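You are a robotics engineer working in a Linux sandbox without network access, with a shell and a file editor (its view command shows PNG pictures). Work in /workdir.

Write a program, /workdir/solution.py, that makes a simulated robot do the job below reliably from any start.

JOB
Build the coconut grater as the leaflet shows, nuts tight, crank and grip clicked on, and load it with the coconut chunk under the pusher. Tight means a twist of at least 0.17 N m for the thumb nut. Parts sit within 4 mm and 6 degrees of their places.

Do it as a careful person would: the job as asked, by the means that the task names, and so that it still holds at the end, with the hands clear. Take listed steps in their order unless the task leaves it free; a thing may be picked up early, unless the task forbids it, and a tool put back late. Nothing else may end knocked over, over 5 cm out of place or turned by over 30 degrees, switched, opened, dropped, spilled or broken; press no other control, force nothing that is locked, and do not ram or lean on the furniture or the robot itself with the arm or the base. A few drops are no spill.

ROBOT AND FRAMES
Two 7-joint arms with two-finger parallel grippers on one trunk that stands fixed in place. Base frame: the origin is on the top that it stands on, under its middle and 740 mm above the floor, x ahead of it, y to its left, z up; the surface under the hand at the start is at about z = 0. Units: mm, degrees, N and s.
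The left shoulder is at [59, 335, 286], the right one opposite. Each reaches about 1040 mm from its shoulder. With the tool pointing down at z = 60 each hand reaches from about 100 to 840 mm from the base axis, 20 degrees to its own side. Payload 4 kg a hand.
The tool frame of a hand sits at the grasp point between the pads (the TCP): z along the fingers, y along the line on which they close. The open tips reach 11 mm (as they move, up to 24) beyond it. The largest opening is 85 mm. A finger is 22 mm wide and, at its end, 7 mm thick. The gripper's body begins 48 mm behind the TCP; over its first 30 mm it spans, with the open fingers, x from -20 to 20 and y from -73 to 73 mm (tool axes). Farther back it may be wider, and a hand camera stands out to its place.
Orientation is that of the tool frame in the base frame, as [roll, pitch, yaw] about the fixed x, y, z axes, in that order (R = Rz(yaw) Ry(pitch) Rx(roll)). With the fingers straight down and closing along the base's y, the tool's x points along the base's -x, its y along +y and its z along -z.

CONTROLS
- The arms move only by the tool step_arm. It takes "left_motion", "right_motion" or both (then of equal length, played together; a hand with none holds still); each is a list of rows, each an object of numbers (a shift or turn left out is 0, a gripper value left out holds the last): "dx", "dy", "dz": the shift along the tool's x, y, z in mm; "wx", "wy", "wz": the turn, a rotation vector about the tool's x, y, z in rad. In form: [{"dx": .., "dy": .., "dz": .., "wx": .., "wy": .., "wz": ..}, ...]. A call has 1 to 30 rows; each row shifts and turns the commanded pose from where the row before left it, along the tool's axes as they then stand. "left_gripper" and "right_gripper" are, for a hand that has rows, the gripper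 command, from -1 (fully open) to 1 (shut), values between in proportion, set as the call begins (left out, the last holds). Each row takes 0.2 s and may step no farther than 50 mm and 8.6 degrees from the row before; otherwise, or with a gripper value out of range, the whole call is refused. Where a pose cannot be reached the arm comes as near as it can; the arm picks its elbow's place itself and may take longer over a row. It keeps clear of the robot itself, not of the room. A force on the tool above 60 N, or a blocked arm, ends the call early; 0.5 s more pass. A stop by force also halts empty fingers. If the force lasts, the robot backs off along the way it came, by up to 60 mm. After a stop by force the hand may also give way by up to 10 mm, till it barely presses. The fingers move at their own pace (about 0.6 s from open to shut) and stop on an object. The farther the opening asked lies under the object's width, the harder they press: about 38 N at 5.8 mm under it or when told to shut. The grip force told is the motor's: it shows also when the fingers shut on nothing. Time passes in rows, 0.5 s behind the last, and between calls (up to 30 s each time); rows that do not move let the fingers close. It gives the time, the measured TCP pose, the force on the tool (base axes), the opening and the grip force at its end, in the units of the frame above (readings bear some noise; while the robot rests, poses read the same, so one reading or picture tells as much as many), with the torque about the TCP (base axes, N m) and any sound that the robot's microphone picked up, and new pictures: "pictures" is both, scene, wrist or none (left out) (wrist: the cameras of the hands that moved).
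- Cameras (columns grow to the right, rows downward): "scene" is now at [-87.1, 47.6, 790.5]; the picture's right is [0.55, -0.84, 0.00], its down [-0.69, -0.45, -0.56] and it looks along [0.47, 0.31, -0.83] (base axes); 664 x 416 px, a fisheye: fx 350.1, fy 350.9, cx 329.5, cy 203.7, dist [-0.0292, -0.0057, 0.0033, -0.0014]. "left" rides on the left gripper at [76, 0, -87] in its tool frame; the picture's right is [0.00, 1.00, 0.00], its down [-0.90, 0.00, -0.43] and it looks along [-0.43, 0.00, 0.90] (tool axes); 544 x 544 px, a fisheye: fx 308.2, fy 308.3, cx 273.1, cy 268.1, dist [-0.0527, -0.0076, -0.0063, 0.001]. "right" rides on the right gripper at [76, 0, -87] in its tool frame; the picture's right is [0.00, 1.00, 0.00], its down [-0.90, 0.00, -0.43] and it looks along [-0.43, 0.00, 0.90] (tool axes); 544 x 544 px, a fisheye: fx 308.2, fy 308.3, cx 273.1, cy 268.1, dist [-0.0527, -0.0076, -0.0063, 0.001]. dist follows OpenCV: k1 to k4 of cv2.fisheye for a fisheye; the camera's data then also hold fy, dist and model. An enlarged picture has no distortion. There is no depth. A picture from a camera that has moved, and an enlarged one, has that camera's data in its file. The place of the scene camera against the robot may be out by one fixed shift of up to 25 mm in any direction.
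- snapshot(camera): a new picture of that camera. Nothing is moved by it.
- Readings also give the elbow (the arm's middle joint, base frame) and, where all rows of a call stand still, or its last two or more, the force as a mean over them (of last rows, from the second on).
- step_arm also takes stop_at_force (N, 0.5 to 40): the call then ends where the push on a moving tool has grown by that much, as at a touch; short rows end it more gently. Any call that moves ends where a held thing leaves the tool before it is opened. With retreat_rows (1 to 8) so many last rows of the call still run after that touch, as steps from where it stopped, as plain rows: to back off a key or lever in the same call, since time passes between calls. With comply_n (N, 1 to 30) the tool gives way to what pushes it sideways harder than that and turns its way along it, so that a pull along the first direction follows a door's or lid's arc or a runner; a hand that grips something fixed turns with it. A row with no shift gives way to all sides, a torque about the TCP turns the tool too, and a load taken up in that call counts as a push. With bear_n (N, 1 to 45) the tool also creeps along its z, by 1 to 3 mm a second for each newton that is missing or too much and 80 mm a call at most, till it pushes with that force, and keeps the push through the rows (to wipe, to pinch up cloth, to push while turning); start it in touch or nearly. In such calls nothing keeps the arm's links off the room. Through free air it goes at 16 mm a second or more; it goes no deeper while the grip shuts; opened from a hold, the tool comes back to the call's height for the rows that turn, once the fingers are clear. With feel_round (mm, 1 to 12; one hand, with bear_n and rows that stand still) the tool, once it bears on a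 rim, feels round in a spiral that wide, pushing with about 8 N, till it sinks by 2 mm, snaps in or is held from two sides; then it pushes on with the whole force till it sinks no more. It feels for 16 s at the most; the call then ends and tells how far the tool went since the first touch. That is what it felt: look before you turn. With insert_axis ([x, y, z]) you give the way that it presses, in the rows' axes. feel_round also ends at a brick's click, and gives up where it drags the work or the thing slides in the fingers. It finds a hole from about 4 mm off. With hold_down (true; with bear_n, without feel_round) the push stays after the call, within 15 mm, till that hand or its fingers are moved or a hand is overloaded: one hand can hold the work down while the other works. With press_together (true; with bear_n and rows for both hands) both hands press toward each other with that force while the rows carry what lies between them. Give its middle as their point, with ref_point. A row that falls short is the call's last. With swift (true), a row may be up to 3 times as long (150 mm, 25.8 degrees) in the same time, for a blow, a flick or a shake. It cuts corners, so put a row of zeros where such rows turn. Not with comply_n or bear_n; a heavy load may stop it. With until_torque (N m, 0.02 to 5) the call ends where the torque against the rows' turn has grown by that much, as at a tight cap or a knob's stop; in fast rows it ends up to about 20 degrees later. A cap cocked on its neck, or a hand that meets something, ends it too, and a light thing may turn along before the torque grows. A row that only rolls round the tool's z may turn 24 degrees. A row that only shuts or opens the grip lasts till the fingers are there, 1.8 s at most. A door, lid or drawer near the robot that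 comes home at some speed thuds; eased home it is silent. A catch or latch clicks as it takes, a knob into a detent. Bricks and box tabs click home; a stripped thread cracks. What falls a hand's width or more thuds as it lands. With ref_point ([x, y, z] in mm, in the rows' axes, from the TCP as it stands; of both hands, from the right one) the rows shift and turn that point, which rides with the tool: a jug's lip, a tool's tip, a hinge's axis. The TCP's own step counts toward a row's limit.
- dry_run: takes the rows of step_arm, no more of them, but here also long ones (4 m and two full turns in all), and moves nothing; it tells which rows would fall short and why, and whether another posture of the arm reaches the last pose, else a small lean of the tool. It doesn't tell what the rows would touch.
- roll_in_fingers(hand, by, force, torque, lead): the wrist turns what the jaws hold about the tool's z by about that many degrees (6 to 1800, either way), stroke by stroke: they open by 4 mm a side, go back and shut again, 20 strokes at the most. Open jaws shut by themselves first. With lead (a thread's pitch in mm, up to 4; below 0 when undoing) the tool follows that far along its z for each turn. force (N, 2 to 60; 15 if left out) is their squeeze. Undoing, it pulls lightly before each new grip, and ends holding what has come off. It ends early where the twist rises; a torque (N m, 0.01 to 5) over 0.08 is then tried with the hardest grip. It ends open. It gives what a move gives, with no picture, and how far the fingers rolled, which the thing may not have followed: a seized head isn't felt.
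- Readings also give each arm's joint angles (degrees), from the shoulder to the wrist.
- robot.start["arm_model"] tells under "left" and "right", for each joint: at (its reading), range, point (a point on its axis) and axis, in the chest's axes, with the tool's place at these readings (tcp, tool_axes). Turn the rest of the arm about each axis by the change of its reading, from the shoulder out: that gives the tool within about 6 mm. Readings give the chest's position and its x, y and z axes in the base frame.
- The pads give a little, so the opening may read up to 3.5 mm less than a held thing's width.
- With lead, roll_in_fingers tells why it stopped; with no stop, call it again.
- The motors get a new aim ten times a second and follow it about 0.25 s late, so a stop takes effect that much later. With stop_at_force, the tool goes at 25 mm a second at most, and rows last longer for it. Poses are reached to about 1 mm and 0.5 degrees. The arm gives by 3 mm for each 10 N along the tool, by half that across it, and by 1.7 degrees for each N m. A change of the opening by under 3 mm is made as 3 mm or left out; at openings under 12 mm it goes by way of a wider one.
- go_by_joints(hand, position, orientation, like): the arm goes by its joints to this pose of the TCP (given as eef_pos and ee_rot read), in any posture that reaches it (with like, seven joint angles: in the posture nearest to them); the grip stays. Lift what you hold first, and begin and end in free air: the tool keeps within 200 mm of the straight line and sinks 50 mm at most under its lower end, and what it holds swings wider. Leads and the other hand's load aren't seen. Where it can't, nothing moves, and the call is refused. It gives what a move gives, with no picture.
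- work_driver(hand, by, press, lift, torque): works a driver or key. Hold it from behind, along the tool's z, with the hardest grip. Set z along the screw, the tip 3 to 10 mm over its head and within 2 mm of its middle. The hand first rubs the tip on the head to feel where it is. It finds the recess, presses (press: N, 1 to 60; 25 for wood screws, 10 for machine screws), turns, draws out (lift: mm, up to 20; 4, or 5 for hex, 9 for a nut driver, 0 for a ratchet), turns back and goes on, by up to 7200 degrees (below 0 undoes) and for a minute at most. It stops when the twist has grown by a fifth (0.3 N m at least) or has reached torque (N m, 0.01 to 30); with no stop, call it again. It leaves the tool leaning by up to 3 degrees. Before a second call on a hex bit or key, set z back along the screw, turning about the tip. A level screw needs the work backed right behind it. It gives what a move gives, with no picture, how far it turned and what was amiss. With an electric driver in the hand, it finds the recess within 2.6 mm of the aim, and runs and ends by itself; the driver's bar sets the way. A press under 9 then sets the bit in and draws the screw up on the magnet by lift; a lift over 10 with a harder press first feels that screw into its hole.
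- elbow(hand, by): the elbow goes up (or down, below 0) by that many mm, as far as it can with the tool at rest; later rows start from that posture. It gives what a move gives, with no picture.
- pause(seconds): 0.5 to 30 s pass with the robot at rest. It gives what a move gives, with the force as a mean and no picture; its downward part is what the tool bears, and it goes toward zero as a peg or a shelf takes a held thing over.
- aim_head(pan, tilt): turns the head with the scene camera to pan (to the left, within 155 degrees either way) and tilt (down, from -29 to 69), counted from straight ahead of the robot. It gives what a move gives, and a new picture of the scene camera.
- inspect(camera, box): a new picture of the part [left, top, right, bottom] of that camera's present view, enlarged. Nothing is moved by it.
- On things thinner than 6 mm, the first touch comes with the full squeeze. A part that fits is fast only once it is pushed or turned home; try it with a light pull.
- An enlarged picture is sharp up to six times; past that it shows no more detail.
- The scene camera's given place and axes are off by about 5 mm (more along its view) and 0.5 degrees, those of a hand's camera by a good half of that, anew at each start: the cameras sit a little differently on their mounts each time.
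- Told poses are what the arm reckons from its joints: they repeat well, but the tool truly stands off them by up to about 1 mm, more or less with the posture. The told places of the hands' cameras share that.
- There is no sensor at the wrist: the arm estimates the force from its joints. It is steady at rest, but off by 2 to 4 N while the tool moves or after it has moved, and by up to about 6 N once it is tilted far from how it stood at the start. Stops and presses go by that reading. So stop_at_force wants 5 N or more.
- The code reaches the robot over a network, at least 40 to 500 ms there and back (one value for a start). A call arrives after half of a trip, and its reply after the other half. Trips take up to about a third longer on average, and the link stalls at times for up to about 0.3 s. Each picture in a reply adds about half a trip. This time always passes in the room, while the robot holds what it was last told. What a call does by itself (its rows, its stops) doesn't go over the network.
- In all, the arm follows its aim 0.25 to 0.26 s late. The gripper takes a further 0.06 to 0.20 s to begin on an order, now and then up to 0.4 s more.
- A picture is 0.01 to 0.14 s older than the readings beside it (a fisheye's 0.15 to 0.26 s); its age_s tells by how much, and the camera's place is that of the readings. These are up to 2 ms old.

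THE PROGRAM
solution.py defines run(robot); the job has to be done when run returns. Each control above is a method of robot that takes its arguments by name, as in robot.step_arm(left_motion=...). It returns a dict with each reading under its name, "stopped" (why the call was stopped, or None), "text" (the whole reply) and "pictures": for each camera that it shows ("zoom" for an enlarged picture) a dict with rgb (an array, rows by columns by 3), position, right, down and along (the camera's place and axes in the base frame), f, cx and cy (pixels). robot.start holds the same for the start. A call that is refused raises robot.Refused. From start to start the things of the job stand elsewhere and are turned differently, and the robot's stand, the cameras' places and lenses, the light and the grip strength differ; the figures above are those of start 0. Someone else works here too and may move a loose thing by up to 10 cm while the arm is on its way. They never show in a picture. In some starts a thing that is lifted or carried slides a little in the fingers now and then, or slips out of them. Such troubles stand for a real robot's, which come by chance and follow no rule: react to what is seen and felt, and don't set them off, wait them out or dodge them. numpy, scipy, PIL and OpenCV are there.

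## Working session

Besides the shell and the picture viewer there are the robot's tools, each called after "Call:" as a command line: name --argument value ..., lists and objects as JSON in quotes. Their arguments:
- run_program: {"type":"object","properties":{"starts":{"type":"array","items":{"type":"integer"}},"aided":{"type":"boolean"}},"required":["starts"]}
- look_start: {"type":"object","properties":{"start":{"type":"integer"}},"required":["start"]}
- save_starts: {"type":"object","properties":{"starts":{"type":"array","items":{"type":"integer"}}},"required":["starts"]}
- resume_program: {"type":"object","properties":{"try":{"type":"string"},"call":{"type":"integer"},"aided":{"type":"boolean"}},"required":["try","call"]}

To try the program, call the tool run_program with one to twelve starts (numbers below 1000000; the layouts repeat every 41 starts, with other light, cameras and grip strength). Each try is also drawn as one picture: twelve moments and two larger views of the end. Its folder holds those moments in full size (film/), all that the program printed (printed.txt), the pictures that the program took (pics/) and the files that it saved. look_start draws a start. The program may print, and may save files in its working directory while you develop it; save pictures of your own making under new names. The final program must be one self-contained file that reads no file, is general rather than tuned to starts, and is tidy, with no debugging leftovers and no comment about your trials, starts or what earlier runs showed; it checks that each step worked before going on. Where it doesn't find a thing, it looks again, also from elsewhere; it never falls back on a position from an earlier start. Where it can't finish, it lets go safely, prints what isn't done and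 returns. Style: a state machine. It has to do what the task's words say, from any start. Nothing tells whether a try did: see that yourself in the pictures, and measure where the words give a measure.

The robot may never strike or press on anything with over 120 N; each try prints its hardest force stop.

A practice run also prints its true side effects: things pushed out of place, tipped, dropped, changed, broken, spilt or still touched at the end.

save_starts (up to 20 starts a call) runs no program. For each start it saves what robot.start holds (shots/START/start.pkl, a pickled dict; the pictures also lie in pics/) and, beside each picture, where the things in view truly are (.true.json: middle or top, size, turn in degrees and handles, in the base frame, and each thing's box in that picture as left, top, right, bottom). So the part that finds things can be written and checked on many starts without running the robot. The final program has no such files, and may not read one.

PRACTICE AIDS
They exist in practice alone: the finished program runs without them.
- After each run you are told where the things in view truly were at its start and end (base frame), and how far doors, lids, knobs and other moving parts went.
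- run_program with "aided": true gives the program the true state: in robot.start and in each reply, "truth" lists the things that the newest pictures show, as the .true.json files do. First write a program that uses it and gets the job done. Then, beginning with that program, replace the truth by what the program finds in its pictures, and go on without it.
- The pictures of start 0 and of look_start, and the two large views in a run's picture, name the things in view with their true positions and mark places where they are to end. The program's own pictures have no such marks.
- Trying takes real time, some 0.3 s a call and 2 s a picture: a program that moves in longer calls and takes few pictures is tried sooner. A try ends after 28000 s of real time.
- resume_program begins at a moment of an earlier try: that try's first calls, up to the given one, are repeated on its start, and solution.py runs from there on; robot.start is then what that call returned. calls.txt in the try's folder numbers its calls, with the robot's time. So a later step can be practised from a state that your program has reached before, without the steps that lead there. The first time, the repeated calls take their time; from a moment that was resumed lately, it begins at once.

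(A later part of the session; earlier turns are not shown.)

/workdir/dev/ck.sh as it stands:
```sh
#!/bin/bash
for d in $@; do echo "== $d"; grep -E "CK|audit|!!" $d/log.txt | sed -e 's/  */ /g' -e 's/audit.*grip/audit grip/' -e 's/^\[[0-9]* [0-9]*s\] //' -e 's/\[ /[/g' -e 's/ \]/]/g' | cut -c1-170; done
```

```bash
cd /workdir && dev/ck.sh runs/068_start{287,291,298,307,309,314,316,319} 2>&1 | grep -vE "CLICK|CHECK_CHUNK" | grep -E "==|see|hood|!!|audit" | cut -c1-170
```

```text
== runs/068_start287
CK see True 0.92 0.96 [-2.3 4. 7.8] tilt 5 toolx [-1. -0.] | hood [-0.9 -0.5] y0 chunk [-2. 3.] y8 t2
CK aim [-1.1 2. -1.4] tool [-1.4 2.5 0.8] F [-0. 1. 4.] hood [0.1 -0.5] y0 chunk [-3.1 3.9] y8 t1
CK aim [2.1 -3. -1.4] tool [1.2 -2.2 0.8] F [-0. 0. 2.] hood [0.1 -0.5] y0 chunk [-1. -0.] y1 t5
CK see True 0.93 0.98 [-0.2 -1.7 1.2] tilt 5 toolx [-1. 0.] | hood [-0.9 -0.5] y0 chunk [0. 0.] y1 t9
CK aim [-0.1 -0.9 -0.2] tool [0.3 -0.6 1.7] F [-1. 0. 5.] hood [-0.9 -0.5] y0 chunk [-0. 1.] y1 t1 pusher [-0.2 -1.1 44.] t1
CK aim [0.3 1.9 -0.2] tool [0.4 1.8 1.7] F [-1. -1. 4.] hood [0.1 -0.5] y0 chunk [-0. 2.] y2 t1 pusher [-1.3 1.9 44.] t1
CK end hood [-0.9 -0.5] y0 chunk [-0. 1.] y2 t3 pusher [-0.2 -2.1 44.] t3
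!! The grater is built and loaded.
audit grip[1,-2,2] y89 t90 chunk[0,1,0] y2 t3 pusher[0,-2,1] y-90 t3
== runs/068_start291
!! grasp: the feed hood is not where it was
!! insert: the feed hood stopped 13 mm short of its seat
!! insert: the feed hood stopped 12 mm short of its seat
!! insert: the feed hood stopped 21 mm short of its seat
CK see True 0.89 1.00 [0. 1.6 0.4] tilt 1 toolx [0. 1.] | hood [-1.2 0.2] y-0 chunk [-0.3 2.] y1 t1
CK aim [0. 0.8 -0.2] tool [0.4 0.6 1.6] F [-1. 1. 4.] hood [-1.2 0.2] y0 chunk [-0.3 2.] y0 t1 pusher [-0.3 1. 44.] t1
CK aim [-0. -1.8 -0.2] tool [0.5 -1.3 1.4] F [-2. 0. 2.] hood [-1.2 0.2] y0 chunk [-0.1 1.] y-2 t1 pusher [-0. -1. 44.] t1
CK end hood [-1.2 0.2] y0 chunk [-0.3 2.] y-2 t1 pusher [-0.3 1. 44.] t1
!! The grater is built and loaded.
audit grip[-2,2,2] y90 t90 chunk[-1,2,0] y-92 t1 pusher[-1,1,1] y-180 t1
== runs/068_start298
!! insert: the crank grip stopped 21 mm short of its seat
!! align: the right arm did not get through (stopped in row 4 (right hand): the held thing left the tool; the commanded pose is now the measured one)
CK see True 0.86 0.98 [-0.9 -3.3 1.9] tilt 5 toolx [1. 0.] | hood [-0.3 1.1] y-0 chunk [-1. -2.] y2 t8
CK aim [-0.5 -1.6 -1.4] tool [-1.1 -1.8 0.5] F [1. -1. 3.] hood [-0.3 1.1] y-0 chunk [-1. -2.] y2 t8
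CK aim [1.4 2.7 -1.4] tool [1.1 2.1 0.1] F [0. -3. 5.] hood [0.7 1.1] y-0 chunk [-1. -1.] y-1 t0
CK see True 0.85 1.00 [-0.2 -4.3 -1.6] tilt 6 toolx [1. -0.] | hood [-0.3 1.1] y-0 chunk [-0. -3.] y-1 t7
CK aim [-0.1 -1.5 -1.4] tool [-0.5 -0.4 1.1] F [1. -1. 7.] hood [-0.3 1.1] y-0 chunk [0. -2.] y-1 t1 pusher [-0.1 0. 44.] t1
CK aim [0.3 3.5 -1.4] tool [0.1 3. 1.2] F [0. -0. 7.] hood [-0.3 3.1] y-0 chunk [-1. -1.] y-2 t0 pusher [-0.1 1. 44.] t0
CK end hood [-0.3 0.1] y-0 chunk [0. -1.] y-2 t3 pusher [0.9 -1. 44.] t3
!! The grater is built and loaded.
audit grip[-1,-3,1] y92 t90 chunk[0,-1,0] y178 t3 pusher[1,-1,1] y-180 t3
== runs/068_start307
!! grasp: the catch bowl is not where it was
!! insert: the post stopped 29 mm short of its seat
CK see True 0.89 1.00 [-0.3 2.3 0.4] tilt 5 toolx [0. 1.] | hood [-1.1 0.2] y0 chunk [-0.2 2.] y1 t2
CK aim [-0.1 1.1 -1.4] tool [0.3 1.1 1.4] F [-3. 2. 6.] hood [-1.1 0.2] y0 chunk [-0.2 2.] y0 t1 pusher [-0.5 1.1 44.] t1
CK aim [0.5 -2.1 -1.4] tool [0.9 -1. 1.3] F [-2. 1. 6.] hood [-1. -0.8] y0 chunk [-0.2 2.] y1 t2 pusher [0.7 -0.8 44.] t2
CK end hood [-1.1 0.2] y0 chunk [-0.2 2.] y1 t1 pusher [0.5 1.2 44.] t1
!! The grater is built and loaded.
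audit grip[-1,-1,2] y90 t90 chunk[0,2,0] y-89 t1 pusher[1,1,1] y-90 t1
== runs/068_start309
!! lift: the right arm did not get through (stopped in row 7 (right hand): the held thing left the tool; the commanded pose is now the measured one)
!! grasp: the grater drum is not between the fingers
!! grasp: the crank grip is not where it was
!! lift: the left arm did not get through (stopped in row 6 (left hand): the held thing left the tool; the commanded pose is now the measured one)
CK see True 0.86 0.97 [-1.5 -3.3 2.2] tilt 5 toolx [1. 0.] | hood [-0.8 -0.7] y1 chunk [-1.4 -2.5] y2 t3
CK aim [-0.7 -1.6 -1.4] tool [-1.1 -1.5 0.5] F [-0. 1. 3.] hood [-0.8 -0.7] y1 chunk [-1.4 -2.5] y2 t3
CK aim [1.7 2.7 -1.4] tool [2.1 2.3 0.9] F [-1. -1. 7.] hood [1.8 1.] y1 chunk [-1.6 -1.5] y0 t1
CK see True 0.86 0.97 [-0.5 -3. -0.3] tilt 5 toolx [1. -0.] | hood [-0.8 -0.7] y1 chunk [-0.4 -2.2] y-1 t3
CK aim [-0.2 -1.5 -1.4] tool [-0.9 -0.4 0.5] F [-2. -2. 3.] hood [-0.8 -0.7] y0 chunk [-0.4 -2.2] y0 t1 pusher [-0.1 0. 44.] t1
CK aim [0.7 2.5 -1.4] tool [0.1 2.4 0.5] F [-1. -1. 3.] hood [-1.1 0.2] y0 chunk [0.3 -1.] y2 t0 pusher [0.6 1.2 44.] t0
CK end hood [-0.8 -0.7] y0 chunk [-0.4 -2.2] y2 t2 pusher [1.1 -0.7 44.] t2
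!! The grater is built and loaded.
audit grip[1,-2,1] y-90 t90 chunk[-1,-3,0] y-178 t2 pusher[1,-1,1] y-90 t2
== runs/068_start314
!! grasp: the grater drum is not where it was
!! carry: the left arm was stopped on its way (stopped (left hand): the held thing left the tool; the commanded pose is now the measured one)
CK see True 0.85 0.98 [4.8 -5. 0.1] tilt 10 toolx [1. -0.] | hood [-0.5 0.7] y-1 chunk [4.8 -3.3] y0 t11
CK aim [2.4 -2.6 -1.4] tool [2.5 -1.2 0.9] F [-0. 1. 5.] hood [0.3 -2.4] y-1 chunk [3.9 -2.2] y0 t1
CK aim [-3.4 3.6 -1.4] tool [-3. 4.3 1.] F [2. -0. 5.] hood [-2.5 0.8] y-1 chunk [2.9 -1.2] y-6 t7
CK see True 0.91 0.98 [0.1 -4.3 -6.] tilt 6 toolx [1. 0.] | hood [-0.5 -0.3] y-1 chunk [-0.1 -2.] y-6 t9
CK aim [-0. -2.2 -1.4] tool [-0.3 -0.6 1.] F [-3. 0. 5.] hood [0.3 -2.4] y-1 chunk [-0. -1.] y-6 t1
CK aim [-0. 3.2 -1.4] tool [-0.1 3.5 0.8] F [-0. -2. 5.] hood [-0.5 0.7] y-1 chunk [1. -0.1] y0 t2
CK see True 0.91 0.99 [1.1 -5.3 -0.6] tilt 10 toolx [1. 0.] | hood [-0.5 -0.3] y-1 chunk [1.9 -2.1] y0 t11
!! carry: the left arm was stopped on its way (stopped (left hand): the held thing left the tool; the commanded pose is now the measured one)
CK aim [0.6 -1.6 -0.2] tool [1.1 -1.6 2.5] F [0. 2. 4.] hood [0.5 -0.4] y-0 chunk [0.8 -4.] y0 t0 pusher [-0.1 0. 44.] t0
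CK aim [-1.5 3.6 -0.2] tool [-1. 3. 2.] F [0. 0. 3.] hood [-0.5 1.7] y-0 chunk [0.9 -2.] y4 t0 pusher [-1.1 2.1 44.] t0
CK end hood [-0.5 -0.3] y-0 chunk [1.9 -2.1] y4 t0 pusher [-0.1 2. 44.] t0
!! The grater is built and loaded.
audit grip[1,1,1] y89 t90 chunk[2,-2,1] y4 t0 pusher[0,2,1] y-90 t0
== runs/068_start316
!! lift: the right arm did not get through (stopped in row 6 (right hand): the held thing left the tool; the commanded pose is now the measured one)
!! insert: the crank grip stopped 18 mm short of its seat
CK see True 0.89 0.99 [-4.8 5.2 -0.2] tilt 9 toolx [0. 1.] | hood [0.2 0.9] y0 chunk [-5.3 3.6] y-1 t7
CK aim [-2.4 2.6 -1.4] tool [-1.7 2. 1.] F [-0. -1. 9.] hood [0.2 1.9] y0 chunk [-4.3 3.7] y-1 t0
CK aim [3.4 -3.6 -1.4] tool [4.6 -3. 1.4] F [-2. 2. 8.] hood [4.4 -0.8] y0 chunk [-3.1 1.8] y0 t2
CK see True 0.89 0.99 [-3.1 -0.1 0.2] tilt 0 toolx [0. 1.] | hood [-0.7 -0.2] y0 chunk [-2.1 1.8] y0 t6
CK aim [-1.5 -0.1 -1.4] tool [-0.1 0.1 1.2] F [-2. 3. 8.] hood [0.5 -2.1] y0 chunk [-3.2 2.8] y0 t0
CK aim [2.5 0.2 -1.4] tool [4.5 -0.6 1.2] F [-3. 1. 7.] hood [3.4 -0.9] y0 chunk [-2.1 0.8] y0 t1
CK see True 0.88 0.98 [-1.5 -1.8 -0.1] tilt 1 toolx [0. 1.] | hood [0.3 -0.1] y0 chunk [-1.9 -1.2] y0 t5
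CK aim [-0.8 -0.9 -1.4] tool [1.3 -0.8 1.3] F [-2. 2. 8.] hood [0.5 -2.1] y0 chunk [-1.1 0.9] y0 t0
CK aim [1.8 1.9 -1.4] tool [4.8 1.2 1.5] F [-1. -0. 8.] hood [2.3 0.] y0 chunk [-0. -0.] y-1 t1
CK see True 0.88 0.98 [-0.2 -1.8 -0.4] tilt 1 toolx [0. 1.] | hood [0.3 -0.1] y0 chunk [0.1 -1.] y-1 t5
CK aim [-0.1 -0.9 -1.4] tool [-0. -1.3 1.4] F [-2. 0. 0.] hood [0.3 -0.1] y0 chunk [-0. -0.] y-1 t1 pusher [0.2 -2. 44.] t1
CK aim [0.3 1.9 -1.4] tool [0.5 1.1 1.6] F [-1. 1. -0.] hood [0.3 -0.1] y0 chunk [-0.2 2.] y3 t1 pusher [1. 1.1 44.] t1
CK end hood [0.3 -0.1] y0 chunk [-0.1 1.] y4 t4 pusher [0.2 -2. 44.] t4
!! The grater is built and loaded.
audit grip[2,0,1] y-90 t90 chunk[0,1,0] y4 t4 pusher[0,-2,1] y0 t4
== runs/068_start319
!! study: what was taken for the coconut chunk is something else
!! study: what was taken for the coconut chunk is something else
!! grasp: the drum cradle or something beside it met the fingers
!! lift: the left arm did not get through (stopped in row 4 (left hand): the held thing left the tool; the commanded pose is now the measured one)
CK see True 0.84 0.99 [-0.3 0.3 -2.] tilt 1 toolx [1. -0.] | hood [-1.9 -0.1] y0 chunk [0. 1.] y-2 t1
CK aim [-0.1 0.2 -1.4] tool [-0.7 0.1 0.6] F [3. -2. 5.] hood [-1.9 -0.1] y0 chunk [-1. 1.] y-2 t2 pusher [-1.2 1. 43.] t2
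CK aim [0.4 -0.5 -1.4] tool [-0.4 0. 0.6] F [0. -2. 7.] hood [-1.9 0.9] y0 chunk [0. -1.] y2 t2 pusher [-1.2 -0. 43.] t2
CK end hood [-1.9 0.9] y0 chunk [0. -1.] y2 t1 pusher [-1.2 -0. 44.] t1
!! The grater is built and loaded.
audit grip[-2,2,1] y-90 t90 chunk[-1,0,0] y-178 t1 pusher[-2,1,1] y-89 t1
```

```bash
cd /workdir && cat src/k_job.py
```

```text
# ----------------------------------------------------------------------------
# The job, as a state machine.
# ----------------------------------------------------------------------------

class State(Enum):
    START = auto()
    SURVEY = auto()
    SEARCH = auto()
    STUDY = auto()
    MAP = auto()
    CHOOSE = auto()
    APPROACH = auto()
    NUDGE = auto()
    GRASP = auto()
    SHIFT_BASE = auto()
    LIFT = auto()
    CARRY = auto()
    SET_DOWN = auto()
    STEADY = auto()
    ALIGN = auto()
    INSERT = auto()
    SCREW = auto()
    CLICK = auto()
    RELEASE = auto()
    VERIFY = auto()
    GO_TO_CRANK = auto()
    TURN_CRANK = auto()
    GO_TO_CHUNK = auto()
    CHECK_CHUNK = auto()
    CENTRE_CHUNK = auto()
    SEAT_PUSHER = auto()
    RECOVER = auto()
    FINISH = auto()
    DONE = auto()


class Job:
    MOST_MISHAPS = 30
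    NUT_TORQUE = 0.24

    def __init__(self, robot):
        self.scene = Scene()
        self.body = Body(robot, self.scene)
        self.scout = Scout(self.body, self.scene)
        self.link, self.arms = self.body.link, self.body.arms
        self.part = self.plan = self.home = self.free_force = self.base_origin = self.base_goal = self.helper = None
        self.plans = []
        self.mishaps = self.turnings = self.centrings = 0

    def run(self, state=State.START):
        while state is not State.DONE:
            try:
                state = getattr(self, state.name.lower())()
            except Exception as mishap:
                print(f'{state.name.lower()}: {mishap}')
                self.mishaps += 1
                excess = self.mishaps - self.MOST_MISHAPS
                state = State.RECOVER if excess < 4 else State.FINISH if excess < 7 else State.DONE
        left = [part.kind.label for part in self.scene.parts if not part.fitted]
        print('Not done: ' + ', '.join(left) if left else 'The grater is built and loaded.')

    @property
    def arm(self):
        return self.plan.arm

    # ----- What the states share -----

    def sight(self, view, part, guess, spread, laden=False):
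        """Looks for a part near a guess, if laden with all that is fitted on it; tells how well it matches."""
        group, kind = (self.scene.group(part), self.scene.appearance(part)) if laden else ([part], part.kind)
        frame = guess if part.fitted and part.host else None
        found, score = locate([self.scene.screened(view, *group)], kind.shape, guess, spread, frame)
        if score > 0.55 * part.kind.par:
            self.scene.move(part, found)
        return score / part.kind.par

    def sight_seated(self, view, part, slack=0.0):
        """Looks for a fitted part within its play on its seat; the crank may also stand at another angle."""
        spread = (*np.maximum(part.play[:5], slack), 0 if part.kind.turned else max(part.play[5], slack))
        if part.swings and not self.sight_swing(view, part):
            return 0.0
        return self.sight(view, part, part.target @ turn(Z, part.swung if part.swings else 0), spread, True)

    def sight_swing(self, view, crank):
        """Looks for the crank's handle at every angle that it may have; tells whether one of them stands out."""
        shape = self.scene.appearance(crank).shape.about(self.scene.grip.peg_middle, 38)
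        view = self.scene.screened(view, *self.scene.group(crank))
        tried = [locate([view], shape, T, (0.8, 0.8, 1.2, 0, 0, 4), T, seeds=1) for T in crank.swing_range()]
        found, score = max(tried, key=lambda entry: entry[1])
        clear = score > max([0.45] + [other + 0.1 for T, other in tried if gap(T, found)[1] > 18])
        if clear:
            self.scene.move(crank, found)
        return clear

    def sight_peg(self, arm, part):
        """Looks closely at the peg that the part goes onto, and sets the host by it; tells how well it matches."""
        host = part.host
        view = arm.look(apply(host.pose, part.peg_middle + part.peg * np.array([X, -X, Y, -Y, Z, -Z])))
        freedom = ((0.6, 0.6, 1.2, 0, 0, 2), host.pose) if host.swings else ((1.5, 1.5, 0.4, 0, 0, 0), None)
        found, score = locate([self.scene.screened(view, host)], host.kind.shape.about(part.peg_middle, part.peg), host.pose, *freedom)
        if score > 0.5:
            self.scene.move(host, found)
        return score

    def sight_chunk(self, arm):
        """Looks down the chute for the chunk, which may have tipped either way on the drum; tells whether it shows."""
        chunk, hood = self.scene.chunk, self.scene.hood
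        view = arm.look(apply(hood.pose, np.array([(x, y, z) for x in (-30, 30) for y in (-30, 30) for z in (30, 78)])))
        self.sight(view, hood, hood.pose, (1.5, 1.5, 0.5, 0.5, 0.5, 1.5))
        view = self.scene.screened(view, chunk)
        middles = [chunk.target @ shift(0, 0, -12) @ turn(X, tilt) @ shift(0, 0, 24) for tilt in range(-10, 11, 5)]
        tried = [locate([view], chunk.kind.shape, T @ shift(0, 0, -12), (3.2, 0.8, 0.5, 1.5, 0.3, 6), T, seeds=2)
                 for T in middles]
        found, score = max(tried, key=lambda entry: entry[1])
        chunk.pose = found if score > 0.78 else chunk.target
        return score > 0.78

    def sight_hold(self, view):
        """Finds how the part lies in the fingers; tells whether that is still near enough to the grasp meant.

        A tip that would swing along the line of sight is taken to be where it was gripped, until it misses its hole.
        """
        part, arm = self.part, self.arm
        if not self.holding():
            raise Mishap(f'the {part.kind.label} has left the fingers')
        part.pose = arm.tool @ part.held
        view = self.scene.screened(view, part)
        pinch, shape, tip = arm.tool @ shift(0, 0, tip_reach(arm.width) - 8), part.kind.shape, part.kind.tip
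        end = apply(part.pose, tip[0] if tip else shape.middle)
        blind = bool(tip) and abs(unit(np.cross(pinch[:3, 1], end - pinch[:3, 3])) @ unit(end - view.eye)) > 0.91
        found, score = locate([view], shape, part.pose, (1.5, 0.7, 1, 1, 0.2 if blind else 2, 1), pinch)
        sag = np.cross(pinch[:3, 1], unit(np.cross(pinch[:3, 1], Z)))
        for slide, enough, gain in ((0 * Z, 0.85, 0.08), (18 * sag, 0.7, 0.2), (18 * pinch[:3, 2], 0.7, 0.2)):
            if score < enough * part.kind.par:
                slid, better = locate([view], shape, moved(part.pose, slide), (6, 0.7, 7, 1, 17, 1), pinch, seeds=6)
                found, score = (slid, better) if better > score + gain else (found, score)
        if tip:
            tipped, score = locate([view], shape.about(*tip), found, (0.15, 0.7, 0.15, 0.7, 0.2 if blind else 5, 0.7), pinch)
            found = tipped if score > 0.6 else found
        part.pose, part.held = found, inverse(arm.tool) @ found
        arm.load = cover(part.kind.solids, part.held)
        distance, angle = gap(pinch, found @ self.plan.grasp.tool @ inverse(arm.tool) @ pinch)
        return distance < 4.5 and angle < 9 and not (blind and part.misses)

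    def holding(self):
        return self.arm.width > max(self.plan.grasp.width - 4, 2) and self.arm.reading('grip_force') > 5

    def let_go(self, lean=np.zeros(3)):
        """Opens the fingers where they are, or leaning by so much on the part, and draws them back."""
        arm, tool = self.arm, moved(self.arm.tool, lean)
        arm.follow(paced(arm.aim, tool, 4) + [tool])
        arm.set_jaws(self.plan.grasp.opening)
        self.part.held, arm.load, arm.way_out = None, np.zeros((0, 4)), [tool @ LOOK]
        arm.glide(tool @ shift(0, 0, -30), stride=10)
        arm.glide(tool @ LOOK)
        arm.way_out = []

    def let_go_of_chute(self):
        if self.helper:
            arm, grasp, self.helper = self.helper.arm, self.helper.grasp, None
            tool = self.scene.hood.ideal @ grasp.tool
            if gap(arm.tool, tool)[0] < 15:
                arm.follow(paced(arm.aim, tool, 4) + [tool])
            arm.set_jaws(grasp.opening)
            arm.back_out()

    def push_on(self, most):
        """Pushes the part one step harder, giving way to the sides and rocking it so that it cannot jam.

        Tells whether the push is still under the most, and the part's seat has not given way.
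        """
        part, arm, way = self.part, self.arm, self.part.inward
        force = arm.force - self.free_force
        push = -force @ way
        if push > most or (arm.tool - self.home)[:3, 3] @ way > 13:
            return False
        sideways = force + push * way
        sideways *= 0.2 * max(1 - 3 / max(np.linalg.norm(sideways), 1), 0)
        aim = pose(arm.aim[:3, 3] + 2.5 * way + sideways, (self.home @ inverse(arm.tool) @ arm.aim)[:3, :3])
        pivot, sway = part.held @ shift(0, 0, part.travel / 2), np.radians(np.clip(push / 8, 0, 3))
        rocks = [aim @ pivot @ from_twist(sway * np.array([0, 0, 0, c, 0.5 * s, 1.5 * s])) @ inverse(pivot)
                 for c, s, _ in map(level, range(0, 361, 45))]
        return not arm.follow([aim] + (rocks if push > 10 else []) + [aim] * 3)

    def lead_round(self):
        """Leads the crank's handle round to where it hangs, and on by as much as a stiff crank lags behind."""
        arm, crank, offsets = self.arm, self.scene.grip.host, handle_arc(self.scene.grip)
        arc = [moved(arm.aim, offset - offsets[0]) for offset in offsets]
        rows = [T for A, B in zip(arc, arc[1:]) for T in paced(A, B, 4.5)]
        if not arm.follow(rows + rows[-1:], stop_at_force=35) and self.holding():
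            onward = unit(offsets[-1] - offsets[-2])
            beyond = moved(arm.aim, onward * np.clip(-arm.force @ onward - 1.5, 0, 10))
            arm.follow(paced(arm.aim, beyond, 3) + [beyond])
            self.scene.move(crank, crank.pose @ turn(Z, -crank.swung))

    def draw_chunk(self, home, play):
        """Bears lightly on the chunk and draws it toward its place, twisting it to and fro so that it slides.

        home: the tool's pose on a chunk that is in its place. play: how far from there the tool may come down.
        """
        arm, place, astray = self.arm, self.scene.chunk.target, self.scene.chunk.astray
        start = np.clip(astray / 2, -play, play)
        end = np.clip(start - astray - np.clip(astray, -1, 1) * (1, 1, 0), -play - 2, play + 2)

        def at(stand, height):
            return place @ shift(*stand[:2], height) @ turn(Z, stand[2]) @ inverse(place) @ home

        arm.follow(paced(arm.aim, at(start, 7), 2))
        for height in (1.0, -0.2, -1.4, -2.6, -3.8):
            arm.follow(paced(arm.aim, at(start, height), 1.5) + [at(start, height)])
            if (arm.tool - arm.aim)[2, 3] > 1.8:
                break
        twists = np.linspace(3.5, 1.5, 16) * np.tile((1, 0, -1, 0), 4)
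        stands = np.linspace(start, end, 17)[1:] + np.outer(twists, Z)
        arm.follow([at(stand, height) for stand in (*stands, end)], stop_at_force=12)

    def lose(self, part):
        part.lost, part.trace, self.scout.sightings = True, part.middle, []

    def fail(self, what):
        self.part.failures.append((self.arm.side, self.plan.grasp))
        raise Mishap(f'the {self.part.kind.label} {what}')

    # ----- Finding the parts -----

    def start(self):
        """Parks the arms, finds how their cameras sit, and from them the table's edges."""
        ys = [arm.tool[1, 3] for arm in self.arms]
        self.scene.furnish(np.linspace(min(-425, ys[1] - 90), max(442, ys[0] + 90), 6), np.full(6, 490.0))
        if not self.body.park_both():
            raise Mishap('the arms find no way to their rests')
        for arm in self.arms:
            if arm.width < OPEN - 2:
                arm.set_jaws(OPEN)
            if not arm.calibrate():
                print(f'the {arm.side} camera is used as told')
        self.scene.furnish(*table_edges([self.scout.overview(arm) for arm in self.arms]))
        return State.SURVEY

    def survey(self):
        """Looks over the whole table for the parts, and for how high everything else stands."""
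        overviews = [self.scout.look_over(target, 470, Z) for target in self.scene.lookouts]
        if sum(overview is not None for overview in overviews) < 5:
            raise Mishap('the table cannot be looked over')
        self.scene.heights = heights([overview for overview in overviews if overview], self.scene.area)
        self.scout.assign()
        return State.CHOOSE

    def search(self):
        """Looks for a missing part: where it was last, on the plate, then all over the table, from above and aslant."""
        scene, scout = self.scene, self.scout
        part = next(part for part in scene.parts if part.lost)
        slants = [Z, apply(turn(X, 30), Z), apply(turn(X, -30), Z)]
        places, first = scene.lookouts, []
        if part.trace is not None:
            last = np.append(part.trace[:2], 20)
            places = sorted(places, key=lambda place: np.linalg.norm(place - last))
            first = [partial(scout.look_over, last, 420, slant, True) for slant in slants[:2]]
        looks = [partial(scout.look_over, place, 430, slant, part.trace is not None or slant is not Z)
                 for slant in slants for place in places]
        if first and scene.base.known:
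            sides = [partial(scout.look_over_plate, scene.base.pose[:3, :3] @ slant)
                     for slant in ((0.3, -1, 1.4), (0.3, 1, 1.4), (-0.4, 0, 1.4))]
            looks = sides + looks if np.linalg.norm(last - scene.base.middle) < 230 else looks + sides
            if part is scene.due and np.linalg.norm((apply(part.target, part.kind.shape.middle) - last)[:2]) < 45:
                first.insert(1, partial(scout.look_at_seat, part))
        for look in first + looks:
            if scout.assign() or not part.lost:
                return State.CHOOSE
            look()
        return State.CHOOSE if scout.assign() else State.FINISH

    def study(self):
        doubtful = [part for part in self.scene.parts if part.doubtful]
        part = min(doubtful, key=lambda p: min(np.linalg.norm(arm.tool[:3, 3] - p.middle) + 200 * arm.resting for arm in self.arms))
        genuine = self.scout.study(part)
        part.doubtful, part.rivals = False, []
        if not genuine:
            self.scene.decoys.append(Sighting(part.kind, part.pose))
            part.lost = True
            self.scene.sort_clutter()
            raise Mishap(f'what was taken for the {part.kind.label} is something else')
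        return State.CHOOSE

    def map(self):
        self.scene.due.mapped = True
        self.scout.map_round(self.scene.due)
        return State.CHOOSE

    # ----- Fetching -----

    def errands(self):
        """The parts that might be moved next, each with the plans for it, the most pressing first."""
        scene, due = self.scene, self.scene.due

        def fetch(parts):
            return ((part, Planner(scene, part, self.arms).fetch_plans()) for part in parts)

        if due is scene.bowl and not scene.base.checked:
            self.base_origin = self.base_origin if scene.base.moves else scene.base.pose
< truncated lines 301-393 >
... += 1
        self.let_go()
        self.sight(arm.look(base.corners()), base, base.pose, (14, 14, 0, 0, 0, 8))
        for part in self.scene.parts:
            part.checked = False
        return State.CHOOSE

    def lift(self):
        top = self.arm.way_out[0]
        self.arm.glide(between(self.arm.aim, top, [0.2])[0], stride=8)
        self.arm.glide(top)
        self.arm.way_out = []
        return State.CARRY

    def carry(self):
        """Takes the part over its seat, or over a free spot if it has to be gripped anew."""
        part, arm, grasp = self.part, self.arm, self.plan.grasp
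        firm = self.sight_hold(arm.look(part.corners(arm.tool @ part.held)))
        fitting = grasp.fitting and firm and part.misses < 4 and self.scene.base.known and self.mishaps < self.MOST_MISHAPS
        for plan in Planner(self.scene, part, self.arms).carry_plans(arm, replace(grasp, tool=inverse(part.held), fitting=fitting)):
            if self.body.reach(arm, plan.first):
                self.plan = replace(plan, grasp=grasp)
                return State.SET_DOWN if plan.spot is not None else State.STEADY if plan.helper else State.ALIGN
        part.misses += 2
        self.fail('cannot be carried on')

    def set_down(self):
        part, arm = self.part, self.arm
        before = part.held
        self.sight_hold(arm.look(part.corners(arm.tool @ part.held)))
        if gap(before, part.held)[1] > 8:
            return State.CARRY
        spot = self.plan.spot @ self.plan.turned
        tool = spot @ inverse(part.held)
        arm.way_out = [arm.tool]
        arm.glide(moved(tool, 25 * Z))
        arm.feel(moved(tool, -2 * Z), 7, 3.5)
        part.pose, part.checked, part.misses = spot, False, 0
        part.moves += 1
        self.let_go()
        if self.sight(arm.look(part.corners()), part, spot, on_table(part.kind, spot, 6, 10)) < 0.66:
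            self.lose(part)
        return State.CHOOSE if self.mishaps < self.MOST_MISHAPS and part.moves < 10 else State.FINISH

    # ----- Fitting -----

    def steady(self):
        """The other hand grips the chute, which squares the grater's head, and bears down on it."""
        arm, base = self.plan.helper.arm, self.scene.base
        plan = next((plan for plan in self.steadyings(arm) if self.body.travel(arm, plan.first)), None)
        if plan is None:
            self.part.misses += 1
            self.fail('leaves the other hand no way to the chute')
        arm.set_jaws(plan.grasp.opening)
        self.sight_base(arm)
        self.scene.move(base, moved(base.pose, -base.pose[2, 3] * Z))
        tool = self.scene.hood.ideal @ plan.grasp.tool
        self.helper, arm.way_out = plan, [arm.tool]
        arm.glide(tool @ shift(0, 0, -45))
        if arm.feel(tool, 10) and gap(arm.tool, tool)[0] > 4:
            raise Mishap('the fingers met the chute')
        arm.set_jaws(0)
        if abs(arm.width - plan.grasp.width) > 4:
            raise Mishap('the chute is not between the fingers')
        arm.follow([moved(tool, -depth * Z) for depth in (2, 4, 6, 8, 8)])
        return State.TURN_CRANK if self.part.fitted else State.ALIGN

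    def steadyings(self, arm):
        """The plan for the other hand, then others that also keep clear of the working arm."""
        yield self.plan.helper
        beside = arm_solids(self.arm, self.plan.first, self.plan.last)
        yield from (plan for plan in steady_plans(self.scene, self.part, arm)
                    if room_in(arm, np.array([plan.first, plan.last]), beside)[0].min() > 15)

    def sight_base(self, arm):
        """Checks that the grater stands where it did, and follows it if it has slid; tells how well it matches."""
        base = self.scene.base
        view = arm.look(base.corners())
        merit = self.sight(view, base, base.pose, base.play)
        if merit < 0.55 and self.sight(view, base, base.pose, (12, 12, 0, 0, 0, 6), True) > 0.55:
            merit = self.sight(view, base, base.pose, base.play)
        return merit

    def align(self):
        """Finds how the part lies in the fingers and, from there or from close by, where its seat is."""
        part, arm, host, other = self.part, self.arm, self.part.host, self.body.other(self.arm)
        held, target, hover = part.held, part.target, arm.aim
        if not self.sight_hold(arm.look(part.corners(arm.tool @ held))) or gap(held, part.held)[1] > 5:
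            self.let_go_of_chute()
            return State.CARRY
        merits = [1.0 if self.helper else self.sight_base(arm)]
        if part.peg:
            arm.way_out = [hover]
            arm.glide(peek(arm, part, self.scene.around() + self.scene.built() + arm_solids(other, other.joints)))
            part.pose = arm.tool @ part.held
        view = arm.look(np.concatenate([host.extent(), part.corners(part.target)]))
        merits += [self.sight_seated(view, p) for p in host.lineage[1:]]
        merits.append(self.sight(view, host, host.pose, (0.7, 0.7, 0.3, 0.3, 0.3, 0 if host.kind.turned else 0.7)))
        if part.peg:
            self.sight_peg(arm, part)
            arm.glide(hover)
        if max(merits) < 0.55:
            self.lose(self.scene.base)
            raise Mishap('the grater is not where it was')
        if gap(target, part.target)[0] > 15:
            raise Mishap(f'the {host.kind.label} has moved')
        return State.INSERT

    def insert(self):
        """Feels the part into its seat; after two misses it aims a little aside, first along the line of sight."""
        part, arm, way, base = self.part, self.arm, self.part.inward, self.scene.base
        across = unit(np.cross(way, part.target[:3, 3] - (arm.tool @ arm.camera)[:3, 3]))
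        along = np.cross(across, way)
        aside = 1.4 * np.array([0 * way, 0 * way, along, -along, across, -across])[part.tries % 6]
        turned = self.plan.turned @ turn(Z, STROKE if part.fastening == 'screws' else 0)

        def path():
            self.home = moved(part.target @ turned @ inverse(part.held), aside)
            return fit_path(part, self.home)[:3]

        hover, before, end = path()
        arm.way_out = [hover]
        arm.glide(before)
        arm.way_out = [before, hover]
        if part.host is base:
            stood, part.pose = base.pose, arm.tool @ part.held
            if self.sight_base(arm) < 0.45 or gap(stood, base.pose)[0] > 8:
                raise Mishap('the base has moved')
            _, before, end = path()
        self.link.heard, self.free_force = '', arm.force
        near, beyond = moved(end, -3 * way), moved(end, (0 if part.fastening == 'drops' else 4) * way)
        rows = paced(arm.aim, before, 3) + paced(before, near, 2.5 if part.fastening == 'screws' else 3.5) + paced(near, beyond, 1.2)
        arm.follow(rows, stop_at_force=8)
        short = (end - arm.tool)[:3, 3] @ way
        if not self.holding() or short > {'screws': 8, 'clicks': 6}.get(part.fastening, 5):
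            part.misses, part.tries = part.misses + 1, part.tries + 1
            self.fail(f'stopped {short:.0f} mm short of its seat')
        if part.fastening == 'rests' and short > 0:
            arm.follow(paced(arm.aim, moved(arm.aim, (short + 0.5) * way), 1.5))
        if part is self.scene.pusher:
            return State.SEAT_PUSHER
        return {'screws': State.SCREW, 'clicks': State.CLICK}.get(part.fastening, State.RELEASE)

    def screw(self):
        """Runs the nut down in light strokes that slip when it is snug, then tightens it to a measured twist."""
        part, arm, opening = self.part, self.arm, self.plan.grasp.width + 8
        height = (self.home - arm.tool)[:3, 3] @ part.inward
        square = moved(part.target @ self.plan.turned @ self.plan.grasp.tool, -part.inward * (height - 1.5))

        def at(*shares):
            return [square @ turn(Z, STROKE * share) for share in shares]

        arm.follow(paced(arm.aim, *at(-1), 2) + at(-1, -2 / 3, -1 / 3, 0, 1 / 3, 2 / 3, 1))
        for strokes in (43, 8, 8, 16):
            for _ in range(strokes):
                arm.follow(between(arm.aim, *at(-1), (0, 1 / 3, 2 / 3, 1)), opening)
                arm.follow(at(-1, -1 / 3, 1 / 3, 1), self.plan.grasp.width - 2.5)
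            arm.follow(at(1, 1 / 3, -1 / 3, -1, -1), opening)
            reply = self.link.call('roll_in_fingers', hand=arm.side, by=1.7 * STROKE, torque=self.NUT_TORQUE, lead=1)
            arm.aim = arm.tool
            tight = 'rose to the torque' in reply['text']
            if tight:
                break
        arm.glide(*at(0))
        if not tight:
            self.let_go()
            part.pose = moved(part.target, -part.inward * height)
            self.fail('does not get tight')
        return State.RELEASE

    def click(self):
        """Pushes harder step by step until the part snaps on; the grip then leads the crank to where it hangs."""
        part, arm = self.part, self.arm
        for _ in range(22):
            if 'snap' in self.link.heard or not self.push_on(46):
                break
        arm.follow(paced(arm.aim, self.home, 4) + [self.home] * 2)
        if 'snap' not in self.link.heard and not arm.feel(moved(self.home, -9 * part.inward), 8, 2):
            part.misses += 2
            self.fail('does not click on')
        if part.host.swings and 1.5 < abs(part.host.swung) < 15:
            self.lead_round()
        return State.RELEASE

    def release(self):
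        part = self.part
        part.pose = part.target @ (self.plan.turned if part.swings else np.eye(4))
        self.let_go(part.inward * (2 if part.fastening == 'slides' else 0))
        part.fitted = True
        self.let_go_of_chute()
        return State.VERIFY

    def seated(self, view):
        """Tells whether the picture shows the part on its seat."""
        part = self.part
        for p in part.host.lineage[1:]:
            self.sight_seated(view, p)
        return self.sight_seated(view, part, 1.5) > 0.6 and gap(part.pose, part.target)[0] < part.slack

    def verify(self):
        """Looks whether the part is on its seat: from where the hand is, then from above, then aslant."""
        part, arm = self.part, self.arm
        rise = 8 if part.fastening == 'drops' else 1.5
        for slant in (None, Z, *(part.host.pose[:3, :3] @ unit((1, side, rise)) for side in (1, -1))):
            arm = arm if slant is None else self.body.see(part.middle, 290, [slant])
            if arm and self.seated(arm.look(np.concatenate([part.extent(), part.host.extent()]))):
                return State.CHOOSE
        part.fitted = False
        self.lose(part)
        self.fail('is not on its seat')

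    def go_to_crank(self):
        self.part = self.scene.grip.host
        self.turnings += 1
        for self.plan in Planner(self.scene, self.part, self.arms).swing_plans():
            if self.body.reach(self.arm, self.plan.first):
                return State.STEADY
        return State.CHOOSE

    def turn_crank(self):
        """Takes the crank by its handle and leads it round till it hangs."""
        grip, crank, arm, grasp = self.scene.grip, self.part, self.arm, self.plan.grasp
        swung = crank.swung
        arm.set_jaws(grasp.opening)
        if self.seated(arm.look(np.concatenate([crank.extent(), crank.host.extent()]))) and abs(crank.swung - swung) < 10:
            tool = pose(grip.target[:3, 3], grip.ideal[:3, :3]) @ self.plan.turned @ grasp.tool
            arm.way_out = [arm.tool]
            arm.glide(tool @ shift(0, 0, -40))
            arm.feel(tool, 10)
            arm.set_jaws(grasp.width - 4)
            if self.holding():
                self.lead_round()
            self.let_go()
            self.seated(arm.look(np.concatenate([crank.extent(), crank.host.extent()])))
        self.let_go_of_chute()
        return State.CHOOSE

    def go_to_chunk(self):
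        self.part, self.centrings = self.scene.chunk, 1
        for self.plan in Planner(self.scene, self.part, self.arms).poke_plans():
            if self.body.reach(self.arm, self.plan.first):
                self.arm.set_jaws(0)
                return State.CHECK_CHUNK
        return State.CHOOSE

    def check_chunk(self):
        """Looks whether the chunk has landed in the chute's middle; once drawn there it may still tip across the drum."""
        allowed = (1.5, 2.5 if self.centrings == 1 else np.inf, 2.5)
        if self.sight_chunk(self.arm) and (np.abs(self.part.astray) > allowed).any() and self.centrings < 4:
            return State.CENTRE_CHUNK
        return State.CHOOSE

    def centre_chunk(self):
        """Reaches down the chute with the shut fingers and draws the chunk to its middle."""
        arm, (look, above, home) = self.arm, poke_path(self.part, self.plan.turned)
        self.centrings += 1
        arm.way_out = [look]
        arm.glide(above)
        arm.way_out = [above, look]
        if arm.feel(moved(home, 8 * Z), 8, 4.5) and (arm.tool - home)[2, 3] > 12:
            raise Mishap('the fingers met the chute')
        self.draw_chunk(home, 3.5)
        arm.follow(paced(arm.aim, moved(arm.aim, 6 * Z), 2) + paced(moved(arm.aim, 6 * Z), moved(home, 12 * Z), 3))
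        arm.glide(above, stride=10)
        arm.glide(look)
        arm.way_out = []
        return State.CHECK_CHUNK

    def seat_pusher(self):
        """Sets the pusher down on the chunk, which rights it, and draws it to the middle."""
        chunk = self.scene.chunk
        self.draw_chunk(self.home, 1.5)
        chunk.pose = chunk.target
        return State.RELEASE

    # ----- Mishaps, and the end -----

    def recover(self):
        """Gets the hands clear, and goes on with what is still held or else with a fresh look."""
        part = self.part
        for arm in self.arms:
            arm.aim = arm.tool
        if self.scene.heights is None:
            return State.START if self.mishaps < 3 else State.FINISH
        if part and part.held is not None and not self.holding():
            part.pose = moved(self.arm.tool @ part.held, -(self.arm.tool[2, 3] - 20) * Z)
            part.held, self.arm.load = None, np.zeros((0, 4))
            self.lose(part)
        if self.plan:
            if part.held is None:
                self.arm.set_jaws(self.plan.grasp.opening)
            if not self.arm.back_out() and part.held is not None:
                self.part.pose = self.arm.tool @ part.held
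                self.let_go()
            self.let_go_of_chute()
        if part and part.held is not None:
            return State.CARRY
        return State.CHOOSE if self.mishaps < self.MOST_MISHAPS else State.FINISH

    def finish(self):
        """Lowers what is still held till it touches down, lets go of everything and parks the arms."""
        self.let_go_of_chute()
        if self.part and self.part.held is not None:
            self.arm.feel(moved(self.arm.tool, -self.arm.tool[2, 3] * Z), 7)
            self.let_go()
        self.body.park_both()
        return State.DONE


def run(robot):
    Job(robot).run()
```

```bash
cd /workdir && cat dev/build.py && cat dev/e34.py && ls dev/*hook* && cat dev/hook.py | head -120
```

```text
"""build.py [dev|exp.py] [run:start:call[:STATE]]  -> solution.py ; no args = final program"""
import sys,glob,pickle,base64,zlib
src=''.join(open(f).read() for f in sorted(glob.glob('/workdir/src/*.py')))
args=sys.argv[1:]
if args:
    src+=open('/workdir/dev/hook.py').read()
    for a in args:
        if a.endswith('.py'): src+='\n'+open('/workdir/dev/'+a).read()
        elif ':' in a:
            r,s,c,*st=a.split(':'); d=glob.glob(f'/workdir/runs/{int(r):03d}_start{s}')[0]
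            f=sorted(glob.glob(f'{d}/state_{int(c):04d}_{st[0] if st else "*"}.pkl'))[0]; print(f)
            blob=dict(first=pickle.load(open(d+'/first.pkl','rb')),state=open(f,'rb').read())
            src+='\nBLOB=%r\n'%base64.b64encode(zlib.compress(pickle.dumps(blob))).decode()
compile(src,'solution.py','exec')
open('/workdir/solution.py','w').write(src); print(len(src.split('\n')),'lines')
# practice only: logs the true place of the chunk while it is centred
DEV.update(mishaps=20,cpu=2000,simtime=3600)
def truth_of(name):
    ts=[t for t in DEV['link'].readings.get('truth',[]) if t['name'].endswith(name)]
    return ts[0] if ts else None
class DevJob(Job):
    def resumed(self,st): vars(self).setdefault('centrings',0); self.scene.pusher.halt=8
    def true_rel(self,snap=True):
        if 'truth' not in self.link.readings: return ''
        if snap: self.link.call('snapshot',camera='scene')
        b,h,c,p=map(truth_of,('base','hood','chunk','pusher')); out=''
        H=self.scene.hood.ideal; R=H[:3,:3]; at=apply(H,(0,0,39))
        if b: at=np.array(b['centre'])+apply(turn(Z,b['yaw']),(40,0,0))
        if h: out+=' hood %s y%.0f'%(((h['centre']-at)@R).round(1)[:2],wrap(h['yaw']-heading(R[:,0])))
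        if h and c: out+=' chunk %s y%.0f t%s'%(((np.array(c['centre'])-h['centre'])@R).round(1)[:2],(c['yaw']-h['yaw']+45)%90-45,c['tilt'])
        if h and p and np.linalg.norm(np.array(p['centre'])-h['centre'])<70: out+=' pusher %s t%s'%(((np.array(p['centre'])-h['centre'])@R).round(1),p['tilt'])
        return out
    def sight_chunk(self,arm):
        DEV['quiet']=True; DEV['scores']=[]; r=Job.sight_chunk(self,arm); DEV['quiet']=False; c=self.scene.chunk
        P('CK see',r,'%.2f %.2f'%(DEV['scores'][0][1],max(s for _,s in DEV['scores'][1:])),c.astray,'tilt %.0f'%angle_between(c.pose[:3,2],Z),'toolx',(arm.tool[:3,0]@c.target[:3,:3]).round()[:2],'|',self.true_rel(False))
        return r
    def draw_chunk(self,home,play):
        arm=self.arm; R=self.scene.hood.ideal[:3,:3]; follow=arm.follow; f0=arm.force; n=[0]
        def logged(rows,*a,**k):
            s=follow(rows,*a,**k); n[0]+=1
            P('CK  aim',((rows[-1]-home)[:3,3]@R).round(1),'tool',((arm.tool-home)[:3,3]@R).round(1),'F',((arm.force-f0)@R).round(),s or '',self.true_rel() if k or (arm.tool-arm.aim)[2,3]>1.8 else '')
            return s
        arm.follow=logged
        try: Job.draw_chunk(self,home,play)
        finally: del arm.follow
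    def finish(self):
        P('CK end',self.true_rel()); return Job.finish(self)
dev/hook.py

# ================= dev hook =================
import pickle, base64, traceback, time as _time, zlib, io
from PIL import Image
np.set_printoptions(precision=1,suppress=True,linewidth=200)
def wrap(d): return (d+180)%360-180
DEV=dict(calls=0,pics=0,link=None,verbose=False,truth={},quiet=False)
LOG=open('log.txt','w',buffering=1)
def P(*a): print('[%d %.0fs]'%(DEV['calls'],DEV['link'].readings['time']),*a,file=LOG)
_print=print
def print(*a,**k):
    if k: return _print(*a,**k)
    _print('[%d]'%DEV['calls'],*a); P('!!',*a)
    import sys; e=sys.exc_info()[1]
    if e is not None and not isinstance(e,Mishap): _print(traceback.format_exc()[-700:]); DEV['bugs']=DEV.get('bugs',0)+1
def show(T):
    return '%s rpy%s'%(T[:3,3].round(1),Rotation.from_matrix(T[:3,:3]).as_euler('xyz',degrees=True).round(1))
def delta(A,B):
    return 'd%s r%s'%((B[:3,3]-A[:3,3]).round(1),np.degrees(Rotation.from_matrix(B[:3,:3]@A[:3,:3].T).as_rotvec()).round(1))
_call=Link.call
def call(self,control,**a):
    t0=self.readings['time']; q0={h:np.array(self.readings[h+'_joint angles']) for h in('left','right')}
    try: r=_call(self,control,**a)
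    except Exception as e:
        P('REFUSED',control,str(e)[:60],a.get('hand',''),q0.get(a.get('hand'),''),np.round(a.get('like',0)),np.round(a.get('position',0))); raise
    DEV['calls']+=1
    extra=[l[:90] for l in r['text'].split('\n') if not l.startswith(('time','left_','right_','chest','head','left joints','right joints','truth'))]
    if control=='go_by_joints':
        h=a['hand']; q=np.array(r[h+'_joint angles'])
        if DEV['verbose'] or r['stopped'] or abs(q-a['like']).max()>4 or 'heard' in r['text']: P('  go',h,'dq %.0f'%abs(q-q0[h]).max(),'off %.1f'%abs(q-a['like']).max(),q.round(),r[h+'_eef_pos'],extra)
    elif control=='step_arm':
        for h in('left','right'):
          if h+'_motion' in a:
            if DEV['state']=='INSERT':
                arm=DEV['job'].arm; e=(arm.tool-arm.aim)[:3,3]; w=DEV['job'].part.inward; P('  lag',(e-w*(e@w)).round(1),'%.1f'%(e@w),'%.1f deg'%gap(arm.tool,arm.aim)[1])
            if extra or r['stopped'] or DEV['verbose'] or 'stop_at_force' in a or DEV['state'] in('CLICK','TURN_CRANK') or (DEV['state']=='GRASP' and r[h+'_grip_force']>3):
                P('  step',h,len(a[h+'_motion']),{k[-7:]:round(v,2) if isinstance(v,float) else v for k,v in a.items() if 'motion' not in k},r[h+'_eef_pos'],'F',r[h+'_wrist_force'],'w',r[h+'_grip_width'],r[h+'_grip_force'],extra or '')
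    elif control not in('inspect','snapshot','aim_head'):
        h=a.get('hand','left')
        P('  ',control,'pos',r[h+'_eef_pos'],r[h+'_ee_rot'],'w',r[h+'_grip_width'],extra)
    return r
Link.call=call
def overlay(view,items):
    im=view.rgb.copy()
    for shape,T,col in items:
        p,_,s=shape.outline(apply(inverse(T),view.eye),700); w=apply(T,p); w=w[unhidden(w,view.eye,view.screens)]
        for u in view.project(w):
            if 0<=u[0]<im.shape[1]-1 and 0<=u[1]<im.shape[0]-1: im[int(round(u[1])),int(round(u[0]))]=col
    return im
_locate=locate
def near_truth(name,mid):
    ts=[t for t in DEV['link'].readings.get('truth',[]) if t['name'].endswith(name) and 'top' not in t['name'] and 'mill' not in t['name']]
    if not ts: return ''
    t=min(ts,key=lambda t:np.linalg.norm(t['centre']-mid)); return 'err%s y%s t%s'%((mid-t['centre']).round(1),t.get('yaw'),t.get('tilt'))
def locate(views,shape,guess,spread,frame=None,**k):
    T,s=_locate(views,shape,guess,spread,frame,**k); DEV.setdefault('scores',[]).append((T,s))
    job=DEV.get('job'); name=next((p.kind.label for p in job.scene.parts if p.kind.shape.pieces is shape.pieces),'group').split()[-1]
    if not DEV['quiet']:
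        DEV['pics']+=1
        P('  locate',name+('PEG' if shape.focus else ''),'%.2f'%s,delta(guess,T),near_truth(name,apply(T,(shape.low+shape.high)/2)),'#%d'%DEV['pics'])
        Image.fromarray(overlay(views[0],[(shape,T,(0,0,255))])).save('L%03d_%s.jpg'%(DEV['pics'],name),quality=85)
    return T,s
_recognise=recognise
def recognise(view,blob,wanted):
    DEV['quiet']=True; s=_recognise(view,blob,wanted); DEV['quiet']=False; DEV['pics']+=1
    name=s.kind.label.split()[-1] if s else 'none'
    P('  blob',blob.mean(0)[:2].round(),len(blob),name,'%.2f'%s.merit if s else '',near_truth(name,s.middle) if s else '','#%d'%DEV['pics'])
    Image.fromarray(overlay(view,[(s.kind.shape,s.pose,(0,0,255))] if s else [])).save('R%03d_%s.jpg'%(DEV['pics'],name),quality=80)
    return s
_prop_up=prop_up
def prop_up(view,sighting,supports):
    DEV['quiet']=True; s=_prop_up(view,sighting,supports); DEV['quiet']=False
    if s is not sighting:
        DEV['pics']+=1; name=s.kind.label.split()[-1]
        P('  propped',name,'%.2f>%.2f'%(sighting.merit,s.merit),'tilt %.0f'%angle_between(s.pose[:3,2],Z),near_truth(name,s.middle),'#%d'%DEV['pics'])
        Image.fromarray(overlay(view,[(s.kind.shape,s.pose,(0,0,255))])).save('R%03d_p%s.jpg'%(DEV['pics'],name),quality=80)
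    return s
_swing=Job.sight_swing
def sight_swing(self,view,crank):
    DEV['quiet']=True; DEV['scores']=[]; r=_swing(self,view,crank); DEV['quiet']=False; DEV['pics']+=1
    P('  swing',r,'%.1f'%crank.swung,' '.join('%.0f:%.0f'%(heading((inverse(crank.ideal)@T)[:3,0]),100*s) for T,s in DEV['scores']),near_truth('crank',crank.middle),'#%d'%DEV['pics'])
    Image.fromarray(overlay(view,[(crank.kind.shape,crank.pose,(0,0,255))])).save('L%03d_swing.jpg'%DEV['pics'],quality=85)
    return r
Job.sight_swing=sight_swing
_preference=preference
def preference(*a):
    v=_preference(*a); P('  preference %.0f'%v); return v
_merit_of=merit_of
def merit_of(*a):
    v=_merit_of(*a)
    if not DEV['quiet']: P('  merit %.2f'%v)
    return v
def fixed(job):
    d={('cls',k):v for k,v in globals().items() if isinstance(v,type)}
    d['link',]=job.link
    for a in job.arms: d['chain',a.side]=a.chain; d['lens',a.side]=a.lens
    for p in job.scene.parts:
        d['kind',p.kind.label]=p.kind
        for i,g in enumerate(p.kind.grasps): d['grasp',p.kind.label,i]=g
    d['shut',]=SHUT
    for i,g in enumerate(CHUTE_GRASPS): d['chute',i]=g
    for i,g in enumerate(CRANK_PIN_GRASPS): d['crankpin',i]=g
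    return d
def save_state(job,state):
    ids={id(v):k for k,v in fixed(job).items()}
    class Pk(pickle.Pickler):
        def persistent_id(s,o): return repr(ids[id(o)]) if id(o) in ids else None
    b=io.BytesIO(); Pk(b,2).dump(dict(state=state.name,calls=DEV['calls'],job=vars(job),heard=job.link.heard,readings={k:v for k,v in job.link.readings.items() if k not in('pictures','text')}))
    open('state_%04d_%s.pkl'%(DEV['calls'],state.name),'wb').write(zlib.compress(b.getvalue()))
def load_state(job,data):
    objs={repr(k):v for k,v in fixed(job).items()}
    class Up(pickle.Unpickler):
        def persistent_load(s,k): return objs[k]
    d=Up(io.BytesIO(zlib.decompress(data))).load(); vars(job).update(d['job']); DEV['calls']=d['calls']; DEV['readings']=d.get('readings'); job.link.heard=d['heard']
    for p,q in zip(job.scene.parts,leaflet()):
        for k in('seat','travel','play','turns','peg','slack'): setattr(p,k,getattr(q,k))
    for pl in [job.plan,job.helper]+job.plans:
        if pl: vars(pl).setdefault('path',None)
    for p in job.scene.parts:
        if p.lost and p.pose is not None and p.trace is None: p.trace=p.middle
```

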